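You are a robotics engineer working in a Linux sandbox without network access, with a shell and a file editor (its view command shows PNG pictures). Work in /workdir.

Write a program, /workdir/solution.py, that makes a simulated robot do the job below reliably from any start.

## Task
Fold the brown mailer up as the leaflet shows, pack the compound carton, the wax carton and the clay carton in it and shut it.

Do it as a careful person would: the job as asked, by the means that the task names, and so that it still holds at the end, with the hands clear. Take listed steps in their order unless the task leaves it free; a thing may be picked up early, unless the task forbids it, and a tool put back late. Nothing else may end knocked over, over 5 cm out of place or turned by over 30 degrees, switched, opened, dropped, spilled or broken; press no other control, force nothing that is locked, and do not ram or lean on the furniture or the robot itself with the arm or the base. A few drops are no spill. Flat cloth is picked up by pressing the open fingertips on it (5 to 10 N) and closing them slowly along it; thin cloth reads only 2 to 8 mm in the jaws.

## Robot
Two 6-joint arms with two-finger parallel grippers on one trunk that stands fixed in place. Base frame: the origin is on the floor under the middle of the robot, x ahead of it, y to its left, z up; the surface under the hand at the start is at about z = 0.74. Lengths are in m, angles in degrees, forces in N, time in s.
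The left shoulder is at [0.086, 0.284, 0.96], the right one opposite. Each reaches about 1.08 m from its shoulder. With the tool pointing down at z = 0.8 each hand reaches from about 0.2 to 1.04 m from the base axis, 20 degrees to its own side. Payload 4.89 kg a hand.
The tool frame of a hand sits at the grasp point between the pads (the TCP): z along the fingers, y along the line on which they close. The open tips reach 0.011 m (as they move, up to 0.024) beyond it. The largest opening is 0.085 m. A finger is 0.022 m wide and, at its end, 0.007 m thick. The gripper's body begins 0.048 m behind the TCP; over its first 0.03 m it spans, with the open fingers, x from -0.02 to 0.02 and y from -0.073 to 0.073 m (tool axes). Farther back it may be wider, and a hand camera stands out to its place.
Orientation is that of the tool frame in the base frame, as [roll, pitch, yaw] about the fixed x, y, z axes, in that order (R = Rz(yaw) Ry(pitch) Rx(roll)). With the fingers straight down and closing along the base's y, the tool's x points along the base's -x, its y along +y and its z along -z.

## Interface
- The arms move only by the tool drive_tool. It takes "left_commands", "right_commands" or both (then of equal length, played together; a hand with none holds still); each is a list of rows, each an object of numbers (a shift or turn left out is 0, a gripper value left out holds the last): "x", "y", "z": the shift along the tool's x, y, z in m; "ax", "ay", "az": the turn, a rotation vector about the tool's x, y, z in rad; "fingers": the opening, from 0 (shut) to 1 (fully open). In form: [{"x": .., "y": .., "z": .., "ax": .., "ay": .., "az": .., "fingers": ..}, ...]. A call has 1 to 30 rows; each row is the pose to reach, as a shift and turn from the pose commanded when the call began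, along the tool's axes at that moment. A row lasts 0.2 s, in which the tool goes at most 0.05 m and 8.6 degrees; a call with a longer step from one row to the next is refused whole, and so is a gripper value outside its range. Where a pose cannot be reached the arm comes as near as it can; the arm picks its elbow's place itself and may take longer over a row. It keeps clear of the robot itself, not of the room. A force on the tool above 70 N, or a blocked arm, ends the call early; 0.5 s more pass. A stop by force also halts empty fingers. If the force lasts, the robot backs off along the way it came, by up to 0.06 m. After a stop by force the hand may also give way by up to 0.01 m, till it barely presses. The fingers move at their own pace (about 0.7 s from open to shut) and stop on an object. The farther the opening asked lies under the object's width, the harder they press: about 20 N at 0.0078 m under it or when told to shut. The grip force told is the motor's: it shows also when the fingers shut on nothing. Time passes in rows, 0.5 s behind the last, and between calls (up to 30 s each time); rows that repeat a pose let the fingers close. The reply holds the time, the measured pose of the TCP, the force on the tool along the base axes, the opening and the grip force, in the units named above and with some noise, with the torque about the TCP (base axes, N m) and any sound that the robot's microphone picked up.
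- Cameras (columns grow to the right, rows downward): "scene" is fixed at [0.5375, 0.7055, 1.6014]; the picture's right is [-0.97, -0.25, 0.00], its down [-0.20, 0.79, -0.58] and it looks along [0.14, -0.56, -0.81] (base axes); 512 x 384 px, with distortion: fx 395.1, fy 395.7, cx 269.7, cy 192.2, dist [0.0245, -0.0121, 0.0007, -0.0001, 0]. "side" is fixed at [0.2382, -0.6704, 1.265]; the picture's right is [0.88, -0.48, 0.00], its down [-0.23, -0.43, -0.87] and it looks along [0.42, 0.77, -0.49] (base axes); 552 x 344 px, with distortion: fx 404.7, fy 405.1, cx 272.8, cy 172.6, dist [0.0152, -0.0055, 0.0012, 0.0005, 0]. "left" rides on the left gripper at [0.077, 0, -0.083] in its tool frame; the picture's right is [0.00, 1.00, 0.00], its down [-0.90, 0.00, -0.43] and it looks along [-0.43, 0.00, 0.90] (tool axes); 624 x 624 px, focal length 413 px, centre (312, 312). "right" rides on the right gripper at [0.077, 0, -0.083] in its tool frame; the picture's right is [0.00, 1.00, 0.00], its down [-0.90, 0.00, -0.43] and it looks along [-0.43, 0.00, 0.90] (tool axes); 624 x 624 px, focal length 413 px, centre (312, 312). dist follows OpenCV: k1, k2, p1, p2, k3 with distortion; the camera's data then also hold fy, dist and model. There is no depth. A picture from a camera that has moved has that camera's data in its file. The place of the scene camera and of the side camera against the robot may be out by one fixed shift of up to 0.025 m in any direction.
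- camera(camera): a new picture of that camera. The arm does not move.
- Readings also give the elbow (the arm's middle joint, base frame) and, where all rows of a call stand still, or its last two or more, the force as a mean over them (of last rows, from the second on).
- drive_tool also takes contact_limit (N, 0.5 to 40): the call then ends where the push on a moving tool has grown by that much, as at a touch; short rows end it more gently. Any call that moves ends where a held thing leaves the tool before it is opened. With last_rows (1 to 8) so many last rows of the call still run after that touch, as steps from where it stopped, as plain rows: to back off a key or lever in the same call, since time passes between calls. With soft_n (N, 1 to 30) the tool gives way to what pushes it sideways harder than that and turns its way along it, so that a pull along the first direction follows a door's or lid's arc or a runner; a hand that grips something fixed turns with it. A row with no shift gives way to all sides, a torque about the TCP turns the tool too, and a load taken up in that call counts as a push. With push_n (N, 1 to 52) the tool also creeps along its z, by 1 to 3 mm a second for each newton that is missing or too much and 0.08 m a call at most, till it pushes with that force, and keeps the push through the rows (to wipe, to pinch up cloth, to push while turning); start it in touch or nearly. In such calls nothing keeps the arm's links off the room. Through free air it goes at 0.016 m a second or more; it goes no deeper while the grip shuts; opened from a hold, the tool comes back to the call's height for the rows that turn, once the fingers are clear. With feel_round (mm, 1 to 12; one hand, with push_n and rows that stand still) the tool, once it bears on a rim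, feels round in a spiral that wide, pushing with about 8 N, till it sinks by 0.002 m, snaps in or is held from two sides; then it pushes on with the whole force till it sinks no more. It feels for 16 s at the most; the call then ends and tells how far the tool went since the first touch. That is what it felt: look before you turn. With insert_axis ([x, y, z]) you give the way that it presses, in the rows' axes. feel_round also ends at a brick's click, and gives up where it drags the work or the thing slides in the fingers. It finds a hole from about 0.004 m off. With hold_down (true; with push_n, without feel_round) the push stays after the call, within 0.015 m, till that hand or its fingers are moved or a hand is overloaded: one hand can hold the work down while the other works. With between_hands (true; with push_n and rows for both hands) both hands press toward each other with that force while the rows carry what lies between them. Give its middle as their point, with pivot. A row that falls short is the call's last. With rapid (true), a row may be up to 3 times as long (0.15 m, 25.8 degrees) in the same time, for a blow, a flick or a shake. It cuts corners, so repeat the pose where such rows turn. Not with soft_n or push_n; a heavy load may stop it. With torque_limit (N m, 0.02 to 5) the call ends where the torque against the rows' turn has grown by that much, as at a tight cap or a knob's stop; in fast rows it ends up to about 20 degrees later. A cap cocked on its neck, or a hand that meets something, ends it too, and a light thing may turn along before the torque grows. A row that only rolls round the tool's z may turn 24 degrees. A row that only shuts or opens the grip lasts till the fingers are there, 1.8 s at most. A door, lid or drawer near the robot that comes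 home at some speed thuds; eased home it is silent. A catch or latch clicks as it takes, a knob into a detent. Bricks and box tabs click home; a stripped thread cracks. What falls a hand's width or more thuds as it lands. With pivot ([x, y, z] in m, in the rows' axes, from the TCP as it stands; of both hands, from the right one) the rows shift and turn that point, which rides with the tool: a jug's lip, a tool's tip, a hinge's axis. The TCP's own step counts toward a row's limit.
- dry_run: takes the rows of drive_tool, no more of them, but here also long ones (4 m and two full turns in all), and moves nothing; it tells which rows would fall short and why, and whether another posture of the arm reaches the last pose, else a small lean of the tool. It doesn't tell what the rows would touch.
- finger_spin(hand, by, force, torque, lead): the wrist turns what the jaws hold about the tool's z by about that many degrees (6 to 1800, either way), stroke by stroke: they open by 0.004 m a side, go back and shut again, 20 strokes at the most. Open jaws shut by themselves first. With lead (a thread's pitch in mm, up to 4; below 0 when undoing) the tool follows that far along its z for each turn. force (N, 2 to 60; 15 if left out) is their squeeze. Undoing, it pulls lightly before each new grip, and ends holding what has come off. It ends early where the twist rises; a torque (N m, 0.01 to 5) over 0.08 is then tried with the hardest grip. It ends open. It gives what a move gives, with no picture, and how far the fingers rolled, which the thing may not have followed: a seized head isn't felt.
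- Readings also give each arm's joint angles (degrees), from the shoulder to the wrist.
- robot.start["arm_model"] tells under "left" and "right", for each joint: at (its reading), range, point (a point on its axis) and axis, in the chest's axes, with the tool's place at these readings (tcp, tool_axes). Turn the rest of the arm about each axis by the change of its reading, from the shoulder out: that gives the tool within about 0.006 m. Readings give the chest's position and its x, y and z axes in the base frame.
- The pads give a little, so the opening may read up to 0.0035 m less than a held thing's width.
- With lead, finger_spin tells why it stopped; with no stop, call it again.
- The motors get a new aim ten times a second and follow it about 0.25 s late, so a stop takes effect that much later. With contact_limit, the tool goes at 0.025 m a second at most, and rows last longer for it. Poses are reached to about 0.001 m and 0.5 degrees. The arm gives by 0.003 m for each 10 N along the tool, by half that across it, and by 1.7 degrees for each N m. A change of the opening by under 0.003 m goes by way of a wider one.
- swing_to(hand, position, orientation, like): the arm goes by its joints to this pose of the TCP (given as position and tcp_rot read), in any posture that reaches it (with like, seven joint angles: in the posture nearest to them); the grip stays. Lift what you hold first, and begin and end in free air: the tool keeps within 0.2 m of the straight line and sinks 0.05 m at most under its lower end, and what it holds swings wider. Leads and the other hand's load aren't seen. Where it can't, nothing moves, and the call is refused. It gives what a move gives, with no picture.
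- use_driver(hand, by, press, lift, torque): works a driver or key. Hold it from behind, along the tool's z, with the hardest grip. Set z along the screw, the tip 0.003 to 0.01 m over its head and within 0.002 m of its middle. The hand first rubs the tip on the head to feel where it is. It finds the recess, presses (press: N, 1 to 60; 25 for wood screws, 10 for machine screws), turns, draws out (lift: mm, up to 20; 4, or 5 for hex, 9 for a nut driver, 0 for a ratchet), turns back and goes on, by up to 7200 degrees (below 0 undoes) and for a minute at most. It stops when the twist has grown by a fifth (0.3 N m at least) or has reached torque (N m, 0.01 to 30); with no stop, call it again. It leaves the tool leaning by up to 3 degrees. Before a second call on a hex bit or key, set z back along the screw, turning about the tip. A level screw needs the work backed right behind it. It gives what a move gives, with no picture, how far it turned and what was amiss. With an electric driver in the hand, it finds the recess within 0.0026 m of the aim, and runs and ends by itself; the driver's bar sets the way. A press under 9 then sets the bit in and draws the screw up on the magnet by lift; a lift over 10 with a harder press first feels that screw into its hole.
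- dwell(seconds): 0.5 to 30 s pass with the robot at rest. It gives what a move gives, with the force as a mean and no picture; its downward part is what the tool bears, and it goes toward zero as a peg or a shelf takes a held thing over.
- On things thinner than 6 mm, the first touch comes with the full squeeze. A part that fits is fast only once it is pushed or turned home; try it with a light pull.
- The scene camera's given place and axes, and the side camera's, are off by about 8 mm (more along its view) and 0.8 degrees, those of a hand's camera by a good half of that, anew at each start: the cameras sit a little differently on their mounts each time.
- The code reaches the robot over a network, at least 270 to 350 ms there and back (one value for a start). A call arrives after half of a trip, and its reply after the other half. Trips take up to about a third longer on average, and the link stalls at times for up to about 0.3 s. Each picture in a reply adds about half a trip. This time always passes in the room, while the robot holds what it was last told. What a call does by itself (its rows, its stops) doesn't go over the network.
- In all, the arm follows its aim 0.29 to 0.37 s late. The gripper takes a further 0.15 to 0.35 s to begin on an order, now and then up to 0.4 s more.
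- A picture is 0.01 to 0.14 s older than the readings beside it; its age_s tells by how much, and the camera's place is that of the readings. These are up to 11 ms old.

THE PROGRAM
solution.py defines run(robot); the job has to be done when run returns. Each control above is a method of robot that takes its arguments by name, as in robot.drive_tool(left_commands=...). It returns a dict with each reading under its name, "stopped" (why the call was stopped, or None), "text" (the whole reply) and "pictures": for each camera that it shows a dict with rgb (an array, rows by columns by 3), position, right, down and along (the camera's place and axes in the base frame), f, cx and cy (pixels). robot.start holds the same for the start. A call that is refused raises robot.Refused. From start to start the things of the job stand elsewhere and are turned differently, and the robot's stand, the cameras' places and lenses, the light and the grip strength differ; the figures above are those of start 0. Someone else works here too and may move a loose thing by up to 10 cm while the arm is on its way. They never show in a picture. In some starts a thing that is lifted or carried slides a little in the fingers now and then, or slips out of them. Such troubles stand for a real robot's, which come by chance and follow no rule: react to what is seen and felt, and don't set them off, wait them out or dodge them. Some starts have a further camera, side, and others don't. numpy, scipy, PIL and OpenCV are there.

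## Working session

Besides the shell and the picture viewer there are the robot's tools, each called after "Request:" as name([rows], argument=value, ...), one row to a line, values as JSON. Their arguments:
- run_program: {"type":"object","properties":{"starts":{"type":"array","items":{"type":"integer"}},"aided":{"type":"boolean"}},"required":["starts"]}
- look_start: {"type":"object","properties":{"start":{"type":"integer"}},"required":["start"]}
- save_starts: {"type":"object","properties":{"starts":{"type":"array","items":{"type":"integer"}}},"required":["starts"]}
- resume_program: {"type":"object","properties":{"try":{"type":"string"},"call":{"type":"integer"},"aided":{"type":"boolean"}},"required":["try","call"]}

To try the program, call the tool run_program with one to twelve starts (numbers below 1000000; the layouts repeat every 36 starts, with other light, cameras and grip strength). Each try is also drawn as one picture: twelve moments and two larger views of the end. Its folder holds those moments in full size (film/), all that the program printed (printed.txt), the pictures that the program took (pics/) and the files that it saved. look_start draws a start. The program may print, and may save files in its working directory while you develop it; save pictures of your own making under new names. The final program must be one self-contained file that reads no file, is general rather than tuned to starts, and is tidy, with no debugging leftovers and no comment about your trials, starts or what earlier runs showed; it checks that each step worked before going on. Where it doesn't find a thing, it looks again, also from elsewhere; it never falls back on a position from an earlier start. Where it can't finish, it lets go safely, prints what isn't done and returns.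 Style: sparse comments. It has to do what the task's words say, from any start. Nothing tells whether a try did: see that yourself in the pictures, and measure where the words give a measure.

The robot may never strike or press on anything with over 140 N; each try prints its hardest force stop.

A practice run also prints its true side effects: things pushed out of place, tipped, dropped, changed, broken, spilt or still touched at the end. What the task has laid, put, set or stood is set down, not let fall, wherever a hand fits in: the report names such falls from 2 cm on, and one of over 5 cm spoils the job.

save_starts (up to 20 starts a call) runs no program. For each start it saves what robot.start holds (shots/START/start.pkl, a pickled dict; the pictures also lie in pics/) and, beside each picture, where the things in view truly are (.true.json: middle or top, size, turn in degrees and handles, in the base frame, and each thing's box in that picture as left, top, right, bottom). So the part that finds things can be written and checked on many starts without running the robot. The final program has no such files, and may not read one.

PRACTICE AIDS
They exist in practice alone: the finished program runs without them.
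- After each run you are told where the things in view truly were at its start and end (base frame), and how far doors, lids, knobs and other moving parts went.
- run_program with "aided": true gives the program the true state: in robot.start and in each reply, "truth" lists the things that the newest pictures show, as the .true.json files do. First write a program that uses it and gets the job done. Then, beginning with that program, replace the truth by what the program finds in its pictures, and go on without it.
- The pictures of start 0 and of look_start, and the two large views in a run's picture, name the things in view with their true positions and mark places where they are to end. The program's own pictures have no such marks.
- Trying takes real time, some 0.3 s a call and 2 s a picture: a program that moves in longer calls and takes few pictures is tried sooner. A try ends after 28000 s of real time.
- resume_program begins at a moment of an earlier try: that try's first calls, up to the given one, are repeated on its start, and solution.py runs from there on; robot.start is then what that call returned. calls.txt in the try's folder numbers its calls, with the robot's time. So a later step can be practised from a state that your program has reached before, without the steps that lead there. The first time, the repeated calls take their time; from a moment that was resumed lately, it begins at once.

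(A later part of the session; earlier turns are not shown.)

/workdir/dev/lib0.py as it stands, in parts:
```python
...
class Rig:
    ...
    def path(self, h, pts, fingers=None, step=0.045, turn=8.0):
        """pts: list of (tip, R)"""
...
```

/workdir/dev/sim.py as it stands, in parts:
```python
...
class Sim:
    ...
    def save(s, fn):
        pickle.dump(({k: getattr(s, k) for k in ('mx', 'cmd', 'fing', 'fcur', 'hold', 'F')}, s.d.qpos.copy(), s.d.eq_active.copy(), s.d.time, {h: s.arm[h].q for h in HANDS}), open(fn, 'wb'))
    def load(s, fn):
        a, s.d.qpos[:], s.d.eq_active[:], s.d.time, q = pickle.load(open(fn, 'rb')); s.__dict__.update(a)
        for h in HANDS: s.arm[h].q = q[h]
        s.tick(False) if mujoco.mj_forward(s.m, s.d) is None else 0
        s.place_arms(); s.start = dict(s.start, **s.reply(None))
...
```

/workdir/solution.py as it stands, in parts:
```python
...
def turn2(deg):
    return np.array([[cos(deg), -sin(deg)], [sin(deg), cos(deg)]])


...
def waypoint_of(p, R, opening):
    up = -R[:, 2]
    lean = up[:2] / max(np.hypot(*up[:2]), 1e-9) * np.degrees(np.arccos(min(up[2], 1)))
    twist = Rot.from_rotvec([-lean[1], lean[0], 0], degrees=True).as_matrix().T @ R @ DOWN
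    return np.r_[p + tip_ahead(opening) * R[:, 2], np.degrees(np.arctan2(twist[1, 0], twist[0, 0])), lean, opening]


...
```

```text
truly, at the start (base frame, m): brown mailer middle [0.635, -0.002, 0.741], turned -68.0 degrees; compound carton middle [0.604, 0.42, 0.749], turned -133.0 degrees; brown mailer inside top [0.639, 0.0, 0.743], turned -68.0 degrees; wax carton middle [0.53, -0.264, 0.748], turned -55.0 degrees; clay carton middle [0.594, -0.362, 0.748], turned -13.0 degrees; brown mailer right front ear middle [0.589, -0.167, 0.741], turned to -0.0 degrees (shut 90.0, open 0.0); brown mailer right inner wall middle [0.72, -0.212, 0.741], turned to 0.0 degrees (shut 90.0, open 0.0); brown mailer left back ear middle [0.682, 0.164, 0.741], turned to 0.0 degrees (shut 90.0, open 0.0); brown mailer right wall top middle [0.705, -0.175, 0.741], turned to 0.0 degrees (shut 90.0, open 0.0); brown mailer left inner wall middle [0.55, 0.209, 0.741], turned to 0.0 degrees (shut 90.0, open 0.0); brown mailer right outer wall middle [0.69, -0.137, 0.741], turned to 0.0 degrees (shut 90.0, open 0.0); brown mailer left wall top middle [0.565, 0.172, 0.741], turned to 0.0 degrees (shut 90.0, open 0.0); brown mailer left lid wing middle [0.785, 0.194, 0.741], turned to 0.0 degrees (shut 90.0, open 0.0); brown mailer left outer wall middle [0.58, 0.134, 0.741], turned to 0.0 degrees (shut 90.0, open 0.0); brown mailer front wall middle [0.537, -0.041, 0.741], turned to 0.0 degrees (shut 90.0, open 0.0); brown mailer back wall middle [0.734, 0.038, 0.741], turned to -0.0 degrees (shut 90.0, open 0.0)
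truly, at the end (base frame, m): brown mailer middle [0.622, 0.0, 0.741], turned -88.0 degrees; compound carton middle [0.622, 0.063, 0.752], turned -176.0 degrees; brown mailer inside top [0.626, 0.0, 0.743], turned -88.0 degrees; wax carton middle [0.629, -0.06, 0.751], turned 2.0 degrees; clay carton middle [0.627, 0.006, 0.751], turned 2.0 degrees; brown mailer left wall top middle [0.617, 0.105, 0.816], turned to 92.7 degrees (shut 90.0, open 0.0); brown mailer right wall top middle [0.626, -0.105, 0.816], turned to 93.0 degrees (shut 90.0, open 0.0); brown mailer left front ear middle [0.579, 0.103, 0.778], turned to 89.6 degrees (shut 90.0, open 0.0); brown mailer left lid wing middle [0.618, 0.097, 0.786], turned to 89.2 degrees (shut 90.0, open 0.0); brown mailer right lid wing middle [0.626, -0.097, 0.786], turned to 89.2 degrees (shut 90.0, open 0.0); brown mailer left outer wall middle [0.617, 0.108, 0.779], turned to 89.7 degrees (shut 90.0, open 0.0); brown mailer right front ear middle [0.588, -0.107, 0.778], turned to 89.6 degrees (shut 90.0, open 0.0); brown mailer left inner wall middle [0.617, 0.101, 0.779], turned to 86.7 degrees (shut 90.0, open 0.0); brown mailer right outer wall middle [0.626, -0.108, 0.779], turned to 89.7 degrees (shut 90.0, open 0.0); brown mailer right inner wall middle [0.626, -0.101, 0.779], turned to 86.5 degrees (shut 90.0, open 0.0); brown mailer left back ear middle [0.654, 0.107, 0.777], turned to 89.6 degrees (shut 90.0, open 0.0)
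truly, parts that move: brown mailer right front ear turns from 90 (shut) to 0 (open) degrees: -0 at the start, -27.9 to 152.8 on the way, 89.6 at the end; brown mailer right inner wall turns from 90 (shut) to 0 (open) degrees: 0 at the start, 0 to 138 on the way, 86.5 at the end; brown mailer left back ear turns from 90 (shut) to 0 (open) degrees: 0 at the start, -19.3 to 150.7 on the way, 89.6 at the end; brown mailer right wall top turns from 90 (shut) to 0 (open) degrees: 0 at the start, 0 to 94.5 on the way, 93 at the end; brown mailer left inner wall turns from 90 (shut) to 0 (open) degrees: 0 at the start, 0 to 138.7 on the way, 86.7 at the end; brown mailer right outer wall turns from 90 (shut) to 0 (open) degrees: 0 at the start, 0 to 91.5 on the way, 89.7 at the end; brown mailer left wall top turns from 90 (shut) to 0 (open) degrees: 0 at the start, -0.7 to 94.5 on the way, 92.7 at the end; brown mailer left lid wing turns from 90 (shut) to 0 (open) degrees: 0 at the start, -0.9 to 163.5 on the way, 89.2 at the end

start 164: the program ran to its end; ended at 914 s after 396 calls; force stops 0; side effects: none; picture: runs/033_start164/film.png
truly, at the start (base frame, m): brown mailer middle [0.684, -0.087, 0.741], turned -47.0 degrees; compound carton middle [0.673, 0.332, 0.749], turned 150.0 degrees; brown mailer inside top [0.687, -0.084, 0.743], turned -47.0 degrees; wax carton middle [0.598, -0.481, 0.748], turned -11.0 degrees; clay carton middle [0.536, -0.303, 0.748], turned -175.0 degrees; brown mailer left back ear middle [0.668, 0.084, 0.741], turned to 0.0 degrees (shut 90.0, open 0.0); brown mailer left wall top middle [0.557, 0.049, 0.741], turned to 0.0 degrees (shut 90.0, open 0.0); brown mailer left inner wall middle [0.529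, 0.079, 0.741], turned to 0.0 degrees (shut 90.0, open 0.0); brown mailer left outer wall middle [0.584, 0.02, 0.741], turned to 0.0 degrees (shut 90.0, open 0.0); brown mailer left lid wing middle [0.753, 0.15, 0.741], turned to 0.0 degrees (shut 90.0, open 0.0); brown mailer left front ear middle [0.514, -0.06, 0.741], turned to -0.0 degrees (shut 90.0, open 0.0); brown mailer back wall middle [0.762, -0.014, 0.741], turned to -0.0 degrees (shut 90.0, open 0.0); brown mailer lid middle [0.839, 0.058, 0.741], turned to 0.0 degrees (shut 90.0, open 0.0); brown mailer right front ear middle [0.701, -0.258, 0.741], turned to -0.0 degrees (shut 90.0, open 0.0); brown mailer front wall middle [0.607, -0.16, 0.741], turned to 0.0 degrees (shut 90.0, open 0.0); brown mailer tuck flap middle [0.912, 0.127, 0.741], turned to -0.0 degrees (shut 90.0, open 0.0)
truly, at the end (base frame, m): brown mailer middle [0.636, -0.004, 0.741], turned -88.0 degrees; compound carton middle [0.636, 0.063, 0.752], turned -177.0 degrees; brown mailer inside top [0.64, -0.004, 0.743], turned -88.0 degrees; wax carton middle [0.641, -0.067, 0.751], turned 1.0 degrees; clay carton middle [0.642, 0.003, 0.751], turned -178.0 degrees; brown mailer left wall top middle [0.632, 0.101, 0.816], turned to 93.0 degrees (shut 90.0, open 0.0); brown mailer right wall top middle [0.639, -0.11, 0.816], turned to 92.6 degrees (shut 90.0, open 0.0); brown mailer left lid wing middle [0.633, 0.093, 0.786], turned to 89.2 degrees (shut 90.0, open 0.0); brown mailer left front ear middle [0.594, 0.099, 0.778], turned to 89.6 degrees (shut 90.0, open 0.0); brown mailer left outer wall middle [0.632, 0.104, 0.779], turned to 89.7 degrees (shut 90.0, open 0.0); brown mailer right lid wing middle [0.639, -0.102,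 0.786], turned to 89.2 degrees (shut 90.0, open 0.0); brown mailer right front ear middle [0.601, -0.111, 0.778], turned to 89.6 degrees (shut 90.0, open 0.0); brown mailer left inner wall middle [0.632, 0.097, 0.779], turned to 86.5 degrees (shut 90.0, open 0.0); brown mailer right outer wall middle [0.639, -0.113, 0.779], turned to 89.7 degrees (shut 90.0, open 0.0); brown mailer right inner wall middle [0.639, -0.106, 0.779], turned to 86.8 degrees (shut 90.0, open 0.0); brown mailer left back ear middle [0.669, 0.102, 0.777], turned to 89.6 degrees (shut 90.0, open 0.0)
truly, parts that move: brown mailer left back ear turns from 90 (shut) to 0 (open) degrees: 0 at the start, -18.8 to 151.4 on the way, 89.6 at the end; brown mailer left wall top turns from 90 (shut) to 0 (open) degrees: 0 at the start, -0.7 to 94.5 on the way, 93 at the end; brown mailer left inner wall turns from 90 (shut) to 0 (open) degrees: 0 at the start, 0 to 138.1 on the way, 86.5 at the end; brown mailer left outer wall turns from 90 (shut) to 0 (open) degrees: 0 at the start, -0.2 to 92.9 on the way, 89.7 at the end; brown mailer left lid wing turns from 90 (shut) to 0 (open) degrees: 0 at the start, -1 to 164 on the way, 89.2 at the end; brown mailer left front ear turns from 90 (shut) to 0 (open) degrees: -0 at the start, -38.7 to 152.4 on the way, 89.6 at the end; brown mailer back wall turns from 90 (shut) to 0 (open) degrees: -0 at the start, -0 to 145.5 on the way, 91 at the end; brown mailer lid turns from 90 (shut) to 0 (open) degrees: 0 at the start, -10.9 to 91 on the way, 91 at the end

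start 165: the program ran to its end; ended at 908 s after 403 calls; force stops 0; side effects: none; picture: runs/033_start165/film.png
truly, at the start (base frame, m): brown mailer middle [0.687, -0.014, 0.741], turned -118.0 degrees; compound carton middle [0.564, 0.419, 0.749], turned 174.0 degrees; brown mailer inside top [0.69, -0.016, 0.743], turned -118.0 degrees; wax carton middle [0.636, -0.302, 0.748], turned -155.0 degrees; clay carton middle [0.749, -0.303, 0.748], turned -143.0 degrees; brown mailer right inner wall middle [0.578, -0.214, 0.741], turned to 0.0 degrees (shut 90.0, open 0.0); brown mailer right wall top middle [0.598, -0.178, 0.741], turned to 0.0 degrees (shut 90.0, open 0.0); brown mailer right outer wall middle [0.617, -0.142, 0.741], turned to 0.0 degrees (shut 90.0, open 0.0); brown mailer right front ear middle [0.529, -0.084, 0.741], turned to -0.0 degrees (shut 90.0, open 0.0); brown mailer left front ear middle [0.659, 0.156, 0.741], turned to -0.0 degrees (shut 90.0, open 0.0); brown mailer front wall middle [0.593, 0.037, 0.741], turned to 0.0 degrees (shut 90.0, open 0.0); brown mailer right back ear middle [0.714, -0.184, 0.741], turned to 0.0 degrees (shut 90.0, open 0.0); brown mailer left outer wall middle [0.756, 0.114, 0.741], turned to 0.0 degrees (shut 90.0, open 0.0); brown mailer left wall top middle [0.776, 0.15, 0.741], turned to 0.0 degrees (shut 90.0, open 0.0); brown mailer left inner wall middle [0.795, 0.186, 0.741], turned to 0.0 degrees (shut 90.0, open 0.0); brown mailer right lid wing middle [0.813, -0.226, 0.741], turned to 0.0 degrees (shut 90.0, open 0.0)
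truly, at the end (base frame, m): brown mailer middle [0.627, 0.001, 0.741], turned -90.0 degrees; compound carton middle [0.629, 0.067, 0.752], turned -179.0 degrees; brown mailer inside top [0.631, 0.001, 0.743], turned -90.0 degrees; wax carton middle [0.631, -0.061, 0.751], turned -179.0 degrees; clay carton middle [0.631, 0.007, 0.751], turned 180.0 degrees; brown mailer left wall top middle [0.627, 0.106, 0.816], turned to 92.9 degrees (shut 90.0, open 0.0); brown mailer right wall top middle [0.627, -0.104, 0.816], turned to 92.8 degrees (shut 90.0, open 0.0); brown mailer left front ear middle [0.589, 0.106, 0.778], turned to 89.6 degrees (shut 90.0, open 0.0); brown mailer left lid wing middle [0.628, 0.098, 0.786], turned to 89.2 degrees (shut 90.0, open 0.0); brown mailer left outer wall middle [0.627, 0.109, 0.779], turned to 89.7 degrees (shut 90.0, open 0.0); brown mailer right lid wing middle [0.627, -0.096, 0.786], turned to 89.2 degrees (shut 90.0, open 0.0); brown mailer right front ear middle [0.589, -0.104, 0.778], turned to 89.6 degrees (shut 90.0, open 0.0); brown mailer left inner wall middle [0.627, 0.102, 0.779], turned to 86.5 degrees (shut 90.0, open 0.0); brown mailer right outer wall middle [0.627, -0.108, 0.779], turned to 89.7 degrees (shut 90.0, open 0.0); brown mailer right inner wall middle [0.627, -0.1, 0.779], turned to 86.6 degrees (shut 90.0, open 0.0); brown mailer left back ear middle [0.664, 0.106, 0.777], turned to 89.6 degrees (shut 90.0, open 0.0)
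truly, parts that move: brown mailer right inner wall turns from 90 (shut) to 0 (open) degrees: 0 at the start, -0.1 to 138.1 on the way, 86.6 at the end; brown mailer right wall top turns from 90 (shut) to 0 (open) degrees: 0 at the start, 0 to 94.6 on the way, 92.8 at the end; brown mailer right outer wall turns from 90 (shut) to 0 (open) degrees: 0 at the start, 0 to 90.5 on the way, 89.7 at the end; brown mailer right front ear turns from 90 (shut) to 0 (open) degrees: -0 at the start, -29.1 to 152.6 on the way, 89.6 at the end; brown mailer left front ear turns from 90 (shut) to 0 (open) degrees: -0 at the start, -29.1 to 152.6 on the way, 89.6 at the end; brown mailer front wall turns from 90 (shut) to 0 (open) degrees: 0 at the start, 0 to 147.8 on the way, 89.3 at the end; brown mailer right back ear turns from 90 (shut) to 0 (open) degrees: 0 at the start, -19.2 to 150.5 on the way, 89.6 at the end; brown mailer left outer wall turns from 90 (shut) to 0 (open) degrees: 0 at the start, -0.2 to 90.5 on the way, 89.7 at the end

start 166: the program ran to its end; ended at 560 s after 239 calls; force stops 1, the hardest at 70 N; side effects: none; picture: runs/033_start166/film.png
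truly, at the start (base frame, m): brown mailer middle [0.618, -0.138, 0.741], turned -108.0 degrees; compound carton middle [0.591, 0.225, 0.749], turned 58.0 degrees; brown mailer inside top [0.622, -0.139, 0.743], turned -108.0 degrees; wax carton middle [0.488, -0.469, 0.748], turned 163.0 degrees; clay carton middle [0.652, -0.505, 0.748], turned 177.0 degrees; brown mailer left front ear middle [0.559, 0.024, 0.741], turned to -0.0 degrees (shut 90.0, open 0.0); brown mailer left outer wall middle [0.663, 0.001, 0.741], turned to 0.0 degrees (shut 90.0, open 0.0); brown mailer left wall top middle [0.675, 0.04, 0.741], turned to 0.0 degrees (shut 90.0, open 0.0); brown mailer left inner wall middle [0.687, 0.078, 0.741], turned to 0.0 degrees (shut 90.0, open 0.0); brown mailer front wall middle [0.517, -0.106, 0.741], turned to 0.0 degrees (shut 90.0, open 0.0); brown mailer right inner wall middle [0.549, -0.354, 0.741], turned to 0.0 degrees (shut 90.0, open 0.0); brown mailer left back ear middle [0.76, -0.04, 0.741], turned to 0.0 degrees (shut 90.0, open 0.0); brown mailer right wall top middle [0.562, -0.316, 0.741], turned to 0.0 degrees (shut 90.0, open 0.0); brown mailer back wall middle [0.72, -0.17, 0.741], turned to -0.0 degrees (shut 90.0, open 0.0); brown mailer right outer wall middle [0.574, -0.277, 0.741], turned to 0.0 degrees (shut 90.0, open 0.0); brown mailer right back ear middle [0.677, -0.3, 0.741], turned to 0.0 degrees (shut 90.0, open 0.0)
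truly, at the end (base frame, m): brown mailer middle [0.604, -0.057, 0.741], turned -106.0 degrees; compound carton middle [0.799, 0.225, 0.749], turned 0.0 degrees; brown mailer inside top [0.608, -0.058, 0.743], turned -106.0 degrees; wax carton middle [0.488, -0.469, 0.748], turned 163.0 degrees; clay carton middle [0.652, -0.505, 0.748], turned 177.0 degrees; brown mailer left lid wing middle [0.758, 0.03, 0.874], turned to 0.0 degrees (shut 90.0, open 0.0); brown mailer right lid wing middle [0.69, -0.211, 0.874], turned to 0.0 degrees (shut 90.0, open 0.0); brown mailer right front ear middle [0.53, -0.15, 0.783], turned to 80.4 degrees (shut 90.0, open 0.0); brown mailer left front ear middle [0.57, 0.095, 0.778], turned to 5.5 degrees (shut 90.0, open 0.0); brown mailer left inner wall middle [0.664, 0.154, 0.765], turned to 38.1 degrees (shut 90.0, open 0.0); brown mailer right back ear middle [0.627, -0.176, 0.787], turned to 82.7 degrees (shut 90.0, open 0.0); brown mailer left back ear middle [0.687, 0.036, 0.787], turned to 78.5 degrees (shut 90.0, open 0.0); brown mailer right wall top middle [0.554, -0.236, 0.742], turned to -0.0 degrees (shut 90.0, open 0.0); brown mailer left wall top middle [0.655, 0.123, 0.742], turned to 1.8 degrees (shut 90.0, open 0.0); brown mailer right outer wall middle [0.565, -0.197, 0.742], turned to 0.1 degrees (shut 90.0, open 0.0); brown mailer left outer wall middle [0.644, 0.084, 0.741], turned to -0.0 degrees (shut 90.0, open 0.0)
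truly, parts that move: brown mailer left front ear turns from 90 (shut) to 0 (open) degrees: -0 at the start, -40 to 26.2 on the way, 5.5 at the end; brown mailer left outer wall turns from 90 (shut) to 0 (open) degrees: 0 at the start, -0.1 to 0.3 on the way, -0 at the end; brown mailer left wall top turns from 90 (shut) to 0 (open) degrees: 0 at the start, -0.7 to 15.6 on the way, 1.8 at the end; brown mailer left inner wall turns from 90 (shut) to 0 (open) degrees: 0 at the start, -0.1 to 68.1 on the way, 38.1 at the end; brown mailer front wall turns from 90 (shut) to 0 (open) degrees: 0 at the start, 0 to 150.4 on the way, 77.8 at the end; brown mailer right inner wall turns from 90 (shut) to 0 (open) degrees: 0 at the start, -0.1 to 0 on the way, -0.1 at the end; brown mailer left back ear turns from 90 (shut) to 0 (open) degrees: 0 at the start, -18 to 149.6 on the way, 78.5 at the end; brown mailer right wall top turns from 90 (shut) to 0 (open) degrees: 0 at the start, 0 to 0.1 on the way, -0 at the end
Not done: folding, packing, shutting (left outer and left inner would not stay bent).
```

```bash
cd /workdir; ls runs/033_start166/pics | head -80; ls runs/033_start159/film
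```

```text
000_left.json
000_left.png
000_right.json
000_right.png
000_scene.json
000_scene.png
000_side.json
000_side.png
002_right.json
002_right.png
003_left.json
003_left.png
006_right.json
006_right.png
007_left.json
007_left.png
011_right.json
011_right.png
012_left.json
012_left.png
016_left.json
016_left.png
043_right.json
043_right.png
044_left.json
044_left.png
056_right.json
056_right.png
057_left.json
057_left.png
061_right.json
061_right.png
069_right.json
069_right.png
091_right.json
091_right.png
097_right.json
097_right.png
104_right.json
104_right.png
119_right.json
119_right.png
138_right.json
138_right.png
145_right.json
145_right.png
152_right.json
152_right.png
164_right.json
164_right.png
169_left.json
169_left.png
176_left.json
176_left.png
187_left.json
187_left.png
198_left.json
198_left.png
204_left.json
204_left.png
211_left.json
211_left.png
226_left.json
226_left.png
232_left.json
232_left.png
238_left.json
238_left.png
244_left.json
244_left.png
249_left.json
249_left.png
256_left.json
256_left.png
261_left.json
261_left.png
267_left.json
267_left.png
273_left.json
273_left.png
00_0s.png
01_38s.png
02_63s.png
03_103s.png
04_149s.png
05_215s.png
06_273s.png
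07_389s.png
08_546s.png
09_718s.png
10_806s.png
11_903s.png
```

View /workdir/runs/033_start166/film.png

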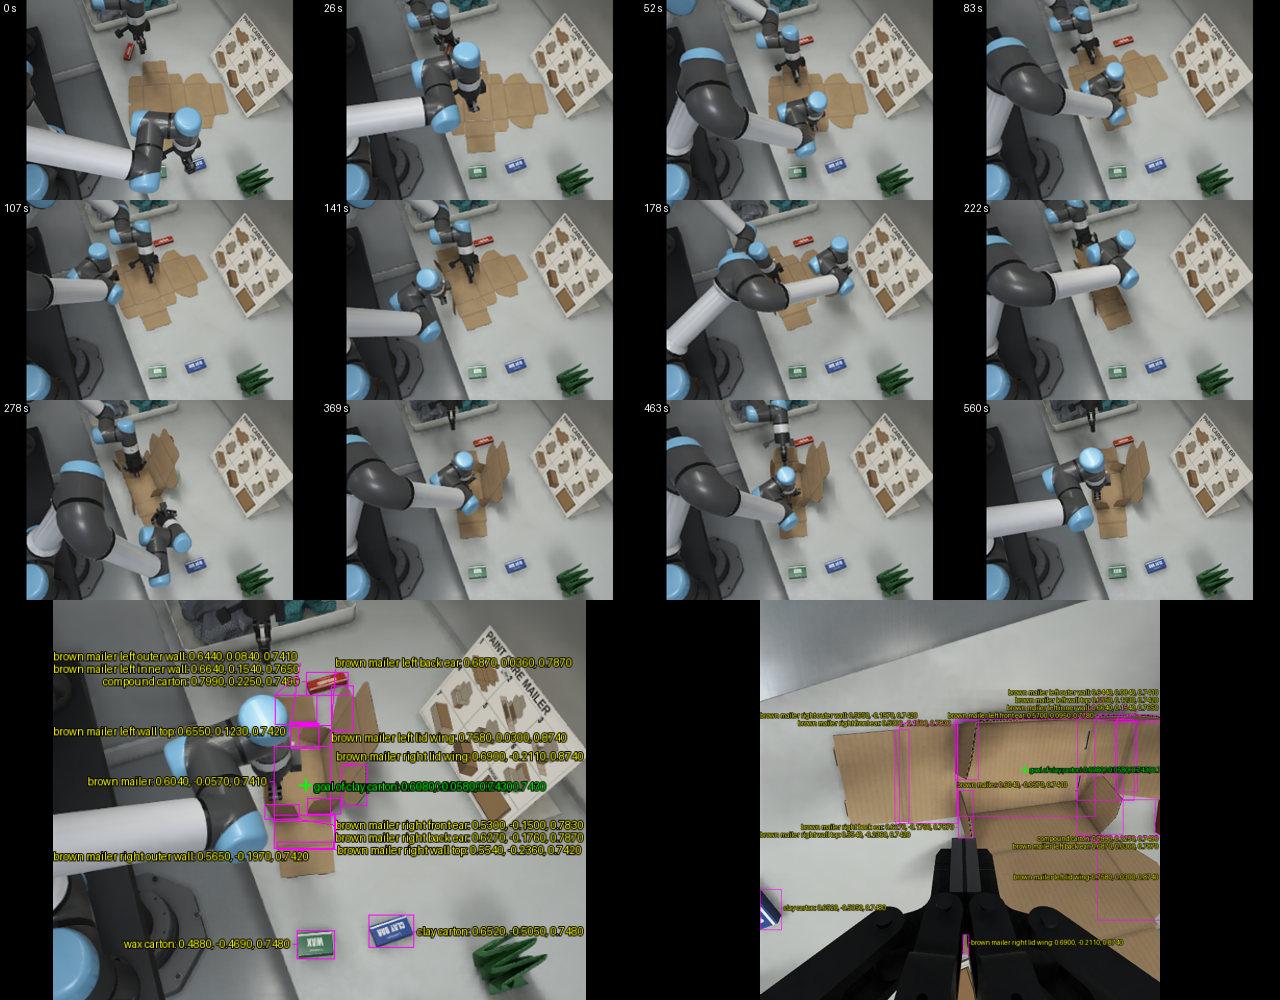

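View /workdir/runs/033_start159/film.png

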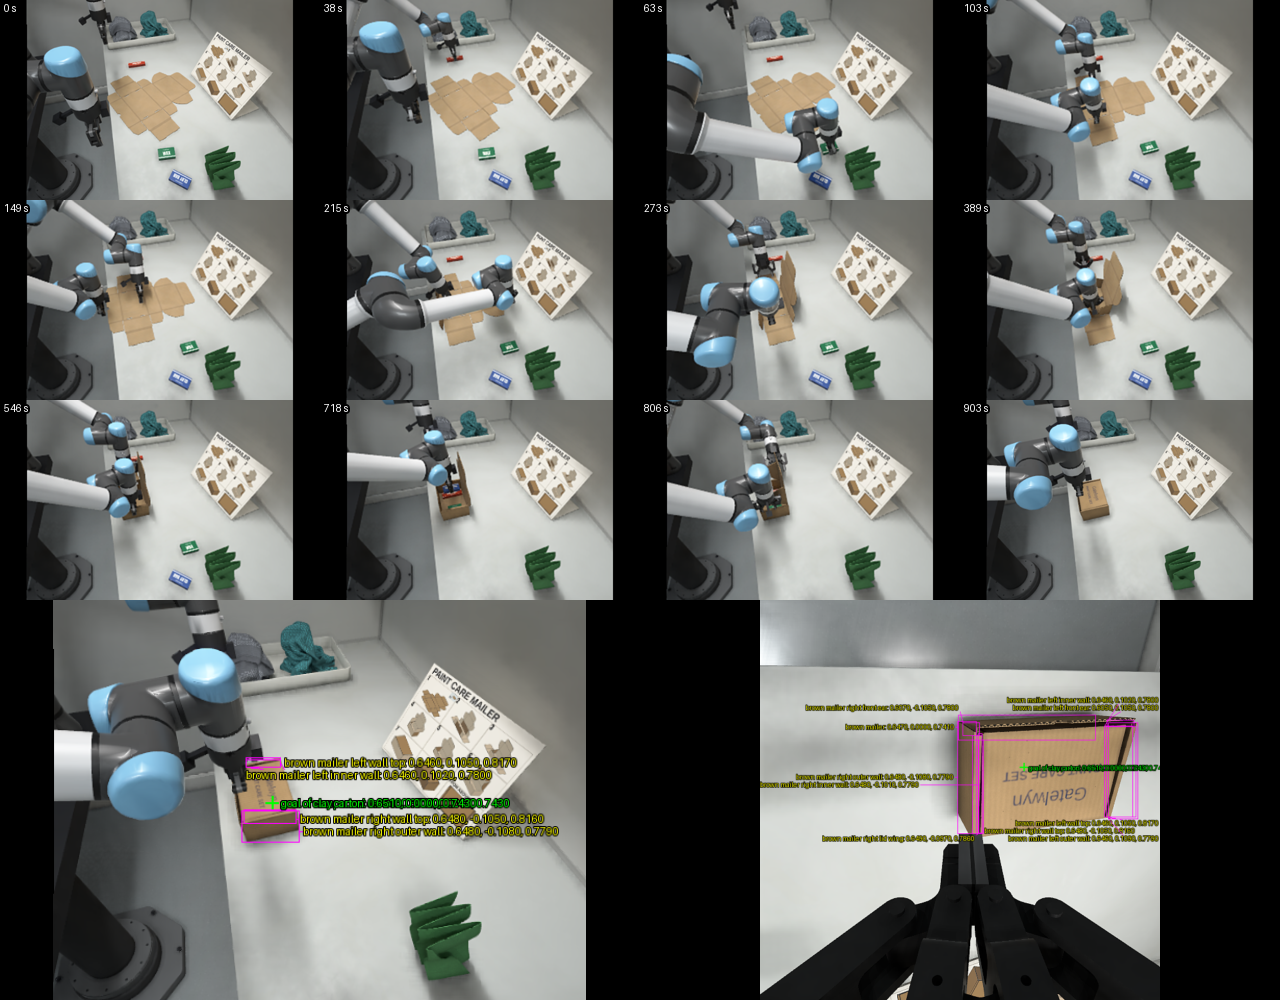

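```bash
cd /workdir; grep -n camera runs/033_start166/calls.txt | tr '\n' ';'; echo; sed -n '125,175p' runs/033_start166/calls.txt | awk '{printf "%s:%s%s ", $1, $2, ($4=="camera"?"c":"")}'; echo; ls runs/033_start166/pics/*.png | tail -22; python3 - <<'EOF'
from PIL import Image, ImageDraw
import glob
fs = sorted(glob.glob('/workdir/runs/033_start166/pics/*.png'))
fs = [f for f in fs if int(f.split('/')[-1][:3]) >= 119][:12]
W = Image.new('RGB', (4*400, 3*400))
for k, f in enumerate(fs):
    im = Image.open(f).resize((400, 400)); ImageDraw.Draw(im).text((5, 5), f.split('/')[-1], fill='yellow'); W.paste(im, (k % 4 * 400, k // 4 * 400))
W.save('/workdir/dev/m2.png')
EOF
```

```text
2:2 3.7 s camera;3:3 4.3 s camera;5:5 8.4 s camera;6:6 8.9 s camera;9:9 16.0 s camera;10:10 16.6 s camera;13:13 24.3 s camera;33:33 66.8 s camera;34:34 67.2 s camera;43:43 88.0 s camera;44:44 88.5 s camera;47:47 91.9 s camera;53:53 104.0 s camera;70:70 143.4 s camera;75:75 152.1 s camera;81:81 164.6 s camera;93:93 193.0 s camera;108:108 238.2 s camera;114:114 249.2 s camera;120:120 263.9 s camera;130:130 292.9 s camera;135:135 301.8 s camera;141:141 318.3 s camera;151:151 344.9 s camera;161:161 366.8 s camera;166:166 376.2 s camera;172:172 392.0 s camera;186:186 428.0 s camera;191:191 437.8 s camera;197:197 453.5 s camera;202:202 468.2 s camera;207:207 477.9 s camera;213:213 492.9 s camera;218:218 510.2 s camera;223:223 519.9 s camera;229:229 535.6 s camera;234:234 550.2 s camera;
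125:282.9 126:285.4 127:287.7 128:290.2 129:292.6 130:292.9c 131:295.2 132:296.7 133:299.9 134:301.4 135:301.8c 136:306.7 137:310.8 138:312.6 139:315.6 140:317.9 141:318.3c 142:320.6 143:326.3 144:328.9 145:331.2 146:334.5 147:337.2 148:339.6 149:342.1 150:344.5 151:344.9c 152:349.5 153:351.0 154:352.9 155:354.8 156:357.1 157:359.7 158:361.4 159:363.0 160:366.5 161:366.8c 162:369.3 163:370.8 164:374.4 165:375.9 166:376.2c 167:380.4 168:384.4 169:386.4 170:389.3 171:391.7 172:392.0c 173:396.3 174:397.8 175:400.0 
runs/033_start166/pics/104_right.png
runs/033_start166/pics/119_right.png
runs/033_start166/pics/138_right.png
runs/033_start166/pics/145_right.png
runs/033_start166/pics/152_right.png
runs/033_start166/pics/164_right.png
runs/033_start166/pics/169_left.png
runs/033_start166/pics/176_left.png
runs/033_start166/pics/187_left.png
runs/033_start166/pics/198_left.png
runs/033_start166/pics/204_left.png
runs/033_start166/pics/211_left.png
runs/033_start166/pics/226_left.png
runs/033_start166/pics/232_left.png
runs/033_start166/pics/238_left.png
runs/033_start166/pics/244_left.png
runs/033_start166/pics/249_left.png
runs/033_start166/pics/256_left.png
runs/033_start166/pics/261_left.png
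runs/033_start166/pics/267_left.png
runs/033_start166/pics/273_left.png
runs/033_start166/pics/279_left.png
```

View /workdir/dev/m2.png

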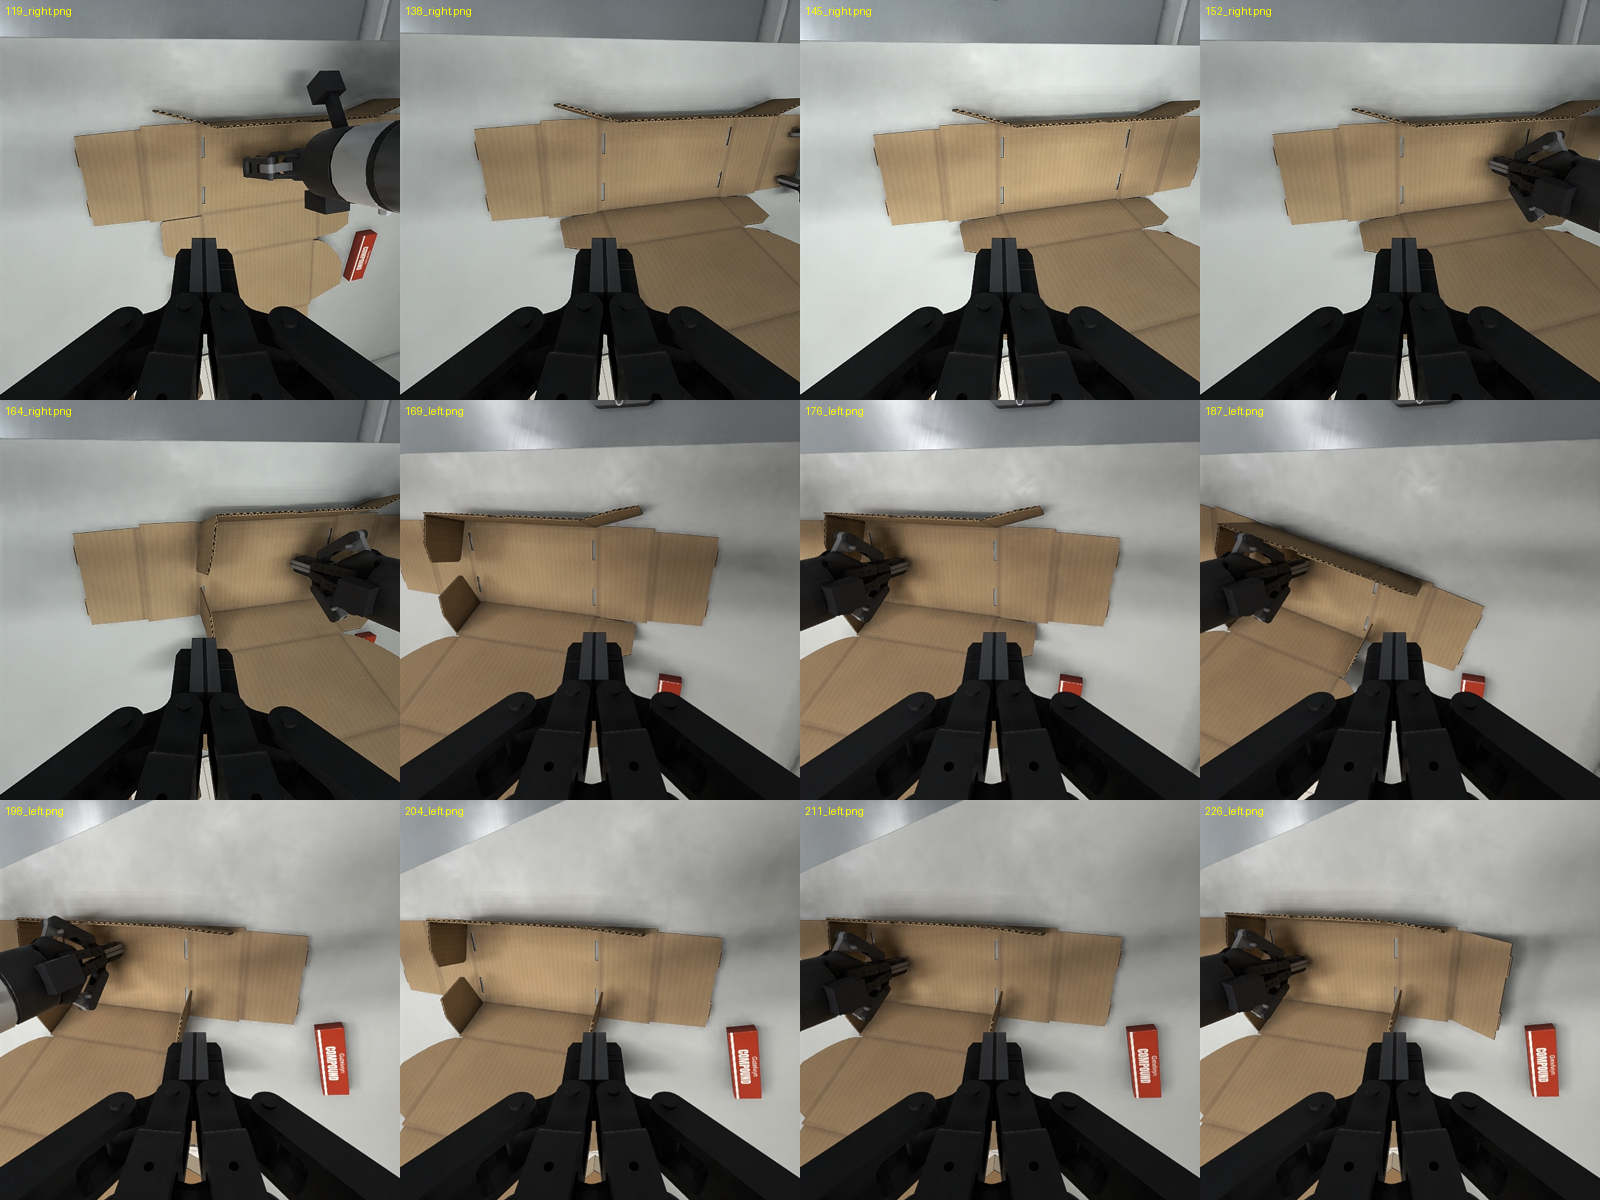

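```bash
cd /workdir; cat runs/033_start166/pics/187_left.json; echo; grep -h -E " (e90|e160|ear) " runs/028_start54/log.txt runs/028_start36/log.txt | cut -c1-150; cat > /tmp/f.py <<'EOF'
import json, numpy as np, sys
sys.path.insert(0, '/workdir')
from solution import *
for n, s in (('152_right', 1), ('164_right', 1), ('169_left', -1), ('176_left', -1), ('187_left', -1), ('198_left', -1)):
    j = json.load(open(f'/workdir/runs/033_start166/pics/{n}.json'))
    A = np.array([j[k] for k in ('right', 'down', 'along')]); C = np.array([[0, 1, 0], [-.9, 0, -.43], [-.43, 0, .9]]); C = Rot.from_matrix(C).as_matrix()
    R = Rot.from_matrix(A.T @ C).as_matrix(); p = 1000 * np.array(j['position']) - R @ [77, 0, -83]
    w = waypoint_of(p, R, 0); yaw = w[3] - 90
    print(n, (w[:2] - turn2(yaw) @ [s * 170, -50]).round(1), round(yaw, 1), w[2:6].round(1))
EOF
python3 /tmp/f.py
```

```text
{"position": [0.4538, 0.1933, 1.0921], "right": [0.0144, 0.9658, -0.2591], "down": [0.9026, 0.099, 0.4191], "along": [0.4303, -0.2399, -0.8702], "f": 413.4, "cx": 312.0, "cy": 312.0, "age_s": 0.12}
  291 e90      r(114 27 30.3) f(0.7 0.5 0.1) | B92 rbe89 | off [ 0. -1.] 0
  294 e160     r(66 50 30.0) f(0.4 -0.4 0.6) | B70 rbe152 | off [ 0. -1.] 0
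  297 ear      r(200 19 50.5) f(-0.6 0.4 -0.4) | rbe83 | off [ 0. -1.] 0
  302 e90      r(113 -27 29.4) f(0.9 -0.2 -0.1) | F92 rfe90 | off [ 1. -1.] 0
  305 e160     r(67 -48 29.5) f(0.6 0.5 0.4) | F75 rfe154 | off [ 1. -1.] 0
  307 ear      r(199 -23 50.7) f(0.6 0.4 -0.4) | F74 rfe82 | off [ 1. -1.] 0
  348 e90      l(-112 26 30.7) f(-0.4 0.5 0.7) | B91 lbe87 | off [2. 1.] 0
  352 e160     l(-66 51 29.3) f(-0.8 -0.5 0.6) | B69 lbe151 | off [2. 1.] 0
  354 ear      l(-200 20 49.4) f(-0.3 0.1 1.1) | lbe82 | off [2. 1.] 0
  360 e90      l(-115 -28 30.7) f(-0.6 -0.4 -0.0) | F90 lfe85 | off [2. 1.] 0
  362 e160     l(-65 -48 29.5) f(-0.5 0.4 0.4) | F75 lfe153 | off [2. 1.] 0
  365 ear      l(-199 -22 49.2) f(-0.0 -0.5 0.0) | F74 lfe81 | off [2. 1.] 0
  403 e90      r(113 25 30.0) f(0.9 0.3 0.7) | B91 rbe89 | off [-0. -1.] 0
  406 e160     r(67 50 30.3) f(0.7 -0.5 0.3) | B70 rbe151 | off [-0. -1.] 0
  408 ear      r(197 21 50.3) f(-0.3 -0.1 -0.3) | rbe80 | off [-0. -1.] 0
  413 e90      r(115 -29 28.6) f(0.7 -0.6 -0.2) | F91 rfe86 | off [ 0. -1.] 0
  416 e160     r(67 -49 31.1) f(0.8 0.5 0.1) | F73 rfe152 | off [ 0. -1.] 0
  418 ear      r(199 -20 47.9) f(0.7 -0.9 0.3) | F72 rfe81 | off [ 0. -1.] 0
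  457 e90      l(-112 27 31.2) f(-0.8 0.8 0.4) | B91 rfe80 lbe88 lI0 | off [ 1. -0.] 0
  460 e160     l(-64 47 29.6) f(-0.4 -0.4 0.5) | B72 lbe150 | off [ 1. -0.] 0
  462 ear      l(-197 21 49.2) f(1.1 0.1 1.2) | B71 lbe79 | off [ 1. -0.] 0
  467 e90      l(-114 -27 30.1) f(-0.8 -0.1 0.3) | F92 lfe86 | off [1. 1.] 0
  470 e160     l(-65 -48 30.3) f(-0.6 0.6 0.2) | F74 lfe152 | off [2. 1.] 0
  472 ear      l(-199 -22 51.1) f(0.6 0.3 0.2) | F73 lfe80 | off [2. 1.] 0
152_right [580.   -3.1] -90.7 [ 9.903e+02 -7.000e-01 -1.000e-01 -1.490e+01]
164_right [581.1  -2.5] -90.8 [ 9.879e+02 -8.000e-01 -2.000e-01 -1.470e+01]
169_left [579.8  -2.4] -90.4 [ 9.907e+02 -4.000e-01  3.000e-01  1.490e+01]
176_left [579.4  -3.8] -90.4 [ 9.901e+02 -4.000e-01  3.000e-01  1.490e+01]
187_left [578.2  -6. ] -90.8 [ 9.897e+02 -8.000e-01  0.000e+00  1.500e+01]
198_left [608.5 -44.3] -105.9 [990.6 -15.9   4.1  14.2]
```

```bash
cd /workdir; for r in 028_start54 028_start63; do echo $r; awk '/ ears /{f=1} f' runs/$r/log.txt | grep -v -E "LOOK|SPOT|carton|grasp| set |aside|inside" | grep -E "\| .*(F[0-9]|B[0-9]|T[0-9]|Tk)|heard" | sed -E 's/ +/ /g; s/[lr]\([^)]*\) //g; s/\| off.*//' | cut -c1-130; done; cat dev/rk.py | head -40
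```

```text
028_start54
 500 drawn f(-0.2 0.0 6.3) g52.8 | F92 B88 lfe95 lbe95 
 505 ears f(0.4 0.2 0.8) g85.2 | F84 B79 lfe81 lbe82 
 513 drawn f(-3.5 -1.2 10.0) g61.4 | F92 B90 Lid-2 lfe95 lbe94 lO39 
 516 hold f(-0.8 -3.4 24.3) g69.5 | B92 Lid-3 lbe95 lW-1 
 525 o90 f(0.4 0.1 1.2) g64.5 | rfe89 lbe94 rbe89 rO78 rT6 rI38 
 529 r90 f(1.0 0.0 3.3) g64.0 | rfe90 rbe90 rO87 rT15 rI89 
 532 r130 f(-0.3 0.4 2.2) g49.9 | rO88 rT12 rI120 
 536 r160 f(-8.3 -1.5 2.8) g28.5 | rO90 rT19 rI138 
 538 r180 f(-9.0 0.7 0.2) g16.7 | lfe88 lbe88 rT40 rI130 
 549 down f(3.7 0.4 8.6) g10.7 | F91 B91 Lid-1 rT56 rI122 rW-1 
 558 pushed f(3.9 -7.2 41.0) g9.1 | F90 B90 rT95 rI86 
 569 o90 f(-0.4 0.2 1.1) g64.7 | lfe89 lbe89 lO79 lT5 lI39 
 574 r90 f(0.1 0.7 1.6) g62.4 | lfe90 lbe90 lO88 lT13 lI90 
 577 r130 f(0.4 -0.5 1.6) g50.0 | lfe89 lO87 lT12 lI121 
 581 r160 f(4.3 2.1 1.0) g27.8 | lfe90 lO90 lT18 lI138 
 583 r180 f(7.5 0.8 0.1) g12.1 | lT51 lI124 
 595 down f(-3.4 -0.3 7.8) g10.0 | Lid0 lT57 lI121 
 610 pushed f(-4.6 -6.2 40.5) g9.2 | lT95 lI86 
 790 wing f(-0.9 -0.2 0.8) g52.0 | B91 Lid-1 rW92 
 831 w90 f(-1.7 -0.4 0.6) g71.0 | lT93 lW87 
 856 bent f(2.8 -2.6 1.4) g2.9 | B85 Lid-11 Tk92 
 860 tuck f(1.3 0.2 0.8) g60.5 | B89 Lid1 Tk47 rT93 
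 892 l40 f(-1.8 -0.8 3.2) g71.8 f(-0.4 -0.1 0.2) | B91 Lid37 Tk79 lT92 
 900 l55 f(1.0 -3.2 3.8) g47.4 f(0.3 1.8 0.1) | Lid50 Tk110 
 904 l70 f(0.4 -0.3 2.4) g51.4 f(-0.0 0.4 0.1) | F89 Lid66 Tk104 lW89 
 907 l73 f(-0.5 0.1 2.5) g70.6 f(-0.4 0.4 0.2) | F87 Lid69 Tk102 
 910 l91 f(0.1 0.9 4.1) g70.8 f(-0.2 -0.1 -0.0) | Lid91 Tk89 
028_start63
 518 ears f(-0.6 0.0 1.2) g85.1 | B70 
 522 drawn f(-0.9 0.0 6.1) g51.0 | F90 B89 lfe97 lbe95 lO42 
 528 ears f(0.3 -0.6 0.7) g85.3 | F83 B78 lfe82 lbe79 
 536 drawn f(-2.8 -2.8 11.0) g60.0 | F92 B90 Lid-1 lfe100 lbe96 lO40 
 539 hold f(1.2 2.8 22.4) g65.7 | F91 B92 Lid-5 lfe95 lW-1 
 548 o90 f(0.5 0.7 0.4) g64.0 | rfe89 rbe89 rO75 rT6 rI44 
 553 r90 f(-1.1 -0.5 2.4) g61.9 | lfe94 rfe90 lbe93 rbe90 rO88 rT13 rI88 
 556 r130 f(-0.6 0.6 1.2) g49.1 | lfe92 lbe90 rO87 rT11 rI123 
 561 r160 f(-3.9 0.5 0.1) g28.3 | lfe90 lbe88 rO90 rT19 rI137 
 564 r180 f(-1.7 0.3 -0.1) g11.7 | lfe88 rT53 rI123 
 574 down f(1.4 0.8 6.5) g8.9 | B91 Lid-1 rT59 rI120 rW-1 
 heard click, click
 577 pushed f(3.0 -8.0 38.6) g8.9 | rT94 rI86 
 588 o90 f(-0.4 0.5 0.8) g64.5 | lfe89 lbe89 lO80 lT3 lI40 
 592 r90 f(-0.6 -0.0 1.6) g61.9 | lfe90 lbe90 lO90 lT12 lI85 
 595 r130 f(-1.2 -0.1 2.0) g48.7 | lT10 lI121 
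 597 r160 f(-0.6 -1.8 4.2) g28.4 | lT15 lI139 
 599 r180 f(3.3 0.8 0.4) g14.9 | lT43 lI129 
 610 down f(-2.7 -0.5 5.9) g9.5 | Lid0 lT58 lI122 
 618 pushed f(-4.5 -7.1 41.1) g9.2 | lT95 lI86 
 857 bent f(4.6 -2.2 1.9) g2.7 | B85 Lid-10 Tk91 
 861 tuck | B90 Lid1 Tk47 
 893 l40 f(1.4 -1.2 2.2) g71.1 f(0.4 -0.1 0.4) | B91 Lid39 Tk80 lT93 rI87 
 898 fence f(-0.2 -1.8 3.5) g71.1 f(-0.4 0.7 -0.5) | Lid40 Tk77 
 900 l55 f(1.2 -4.4 3.7) g46.9 f(0.3 3.0 0.4) | Lid54 Tk111 
 904 l70 f(0.3 -0.5 0.5) g49.6 f(0.2 1.0 0.1) | Lid69 Tk105 
 906 l73 f(-0.2 0.4 2.1) g70.7 f(0.2 -0.5 -0.6) | Lid71 Tk104 
 910 l91 f(-0.2 1.8 6.5) g71.6 f(-0.1 0.0 0.1) | F89 Lid91 Tk89 
import pickle,sys
sys.argv=['x']
src=open('sim.py').read()
exec(src[:src.index('class Refused')])
exec(open('core.py').read())
S=pickle.load(open('/workdir/shots/18/start.pkl','rb'))
def elbow(box,s,pts):
    A=Arm(S['arm_model'][HAND[s]]); A.rng[3,1]=np.radians(178); out=[]
    a=box(s,170,-50,250,0,15)
    for p in pts:
        b=box(s,*p)
        for k in np.linspace(0,1,12):
            t,R=tcp_of(a+(b-a)*k); A.ik(t/1000,R,30)
        a=b; out.append(np.degrees(A.q[[3,4,5]]).round().astype(int).tolist())
    return out
if __name__=='__main__':
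  for xc in 533,545,557:
    box=Frame((xc,0),-90,740)
    for l0,l45,pre in (-24,-6,(180,-122,35)),(-15,-6,(180,-122,35)),(-12,-4,(175,-112,35)),(-8,-3,(175,-112,35)):
        def at(end,a):
            ly=np.interp(a,(0,45,90,155),(l0,l45,0,4))
            return 105 + 45 * cos(a) + 8 * sin(a), end * (73 - 45 * sin(a) + 8 * cos(a)), 30, -90, 59, ly
        print(xc,l0,elbow(box,1,[(235,-20,160,-30,35),(225,-110,90,-90,59,-10),(*pre,-90,59,l0),at(-1,-30),at(-1,-15),at(-1,0),at(-1,30)]))
```

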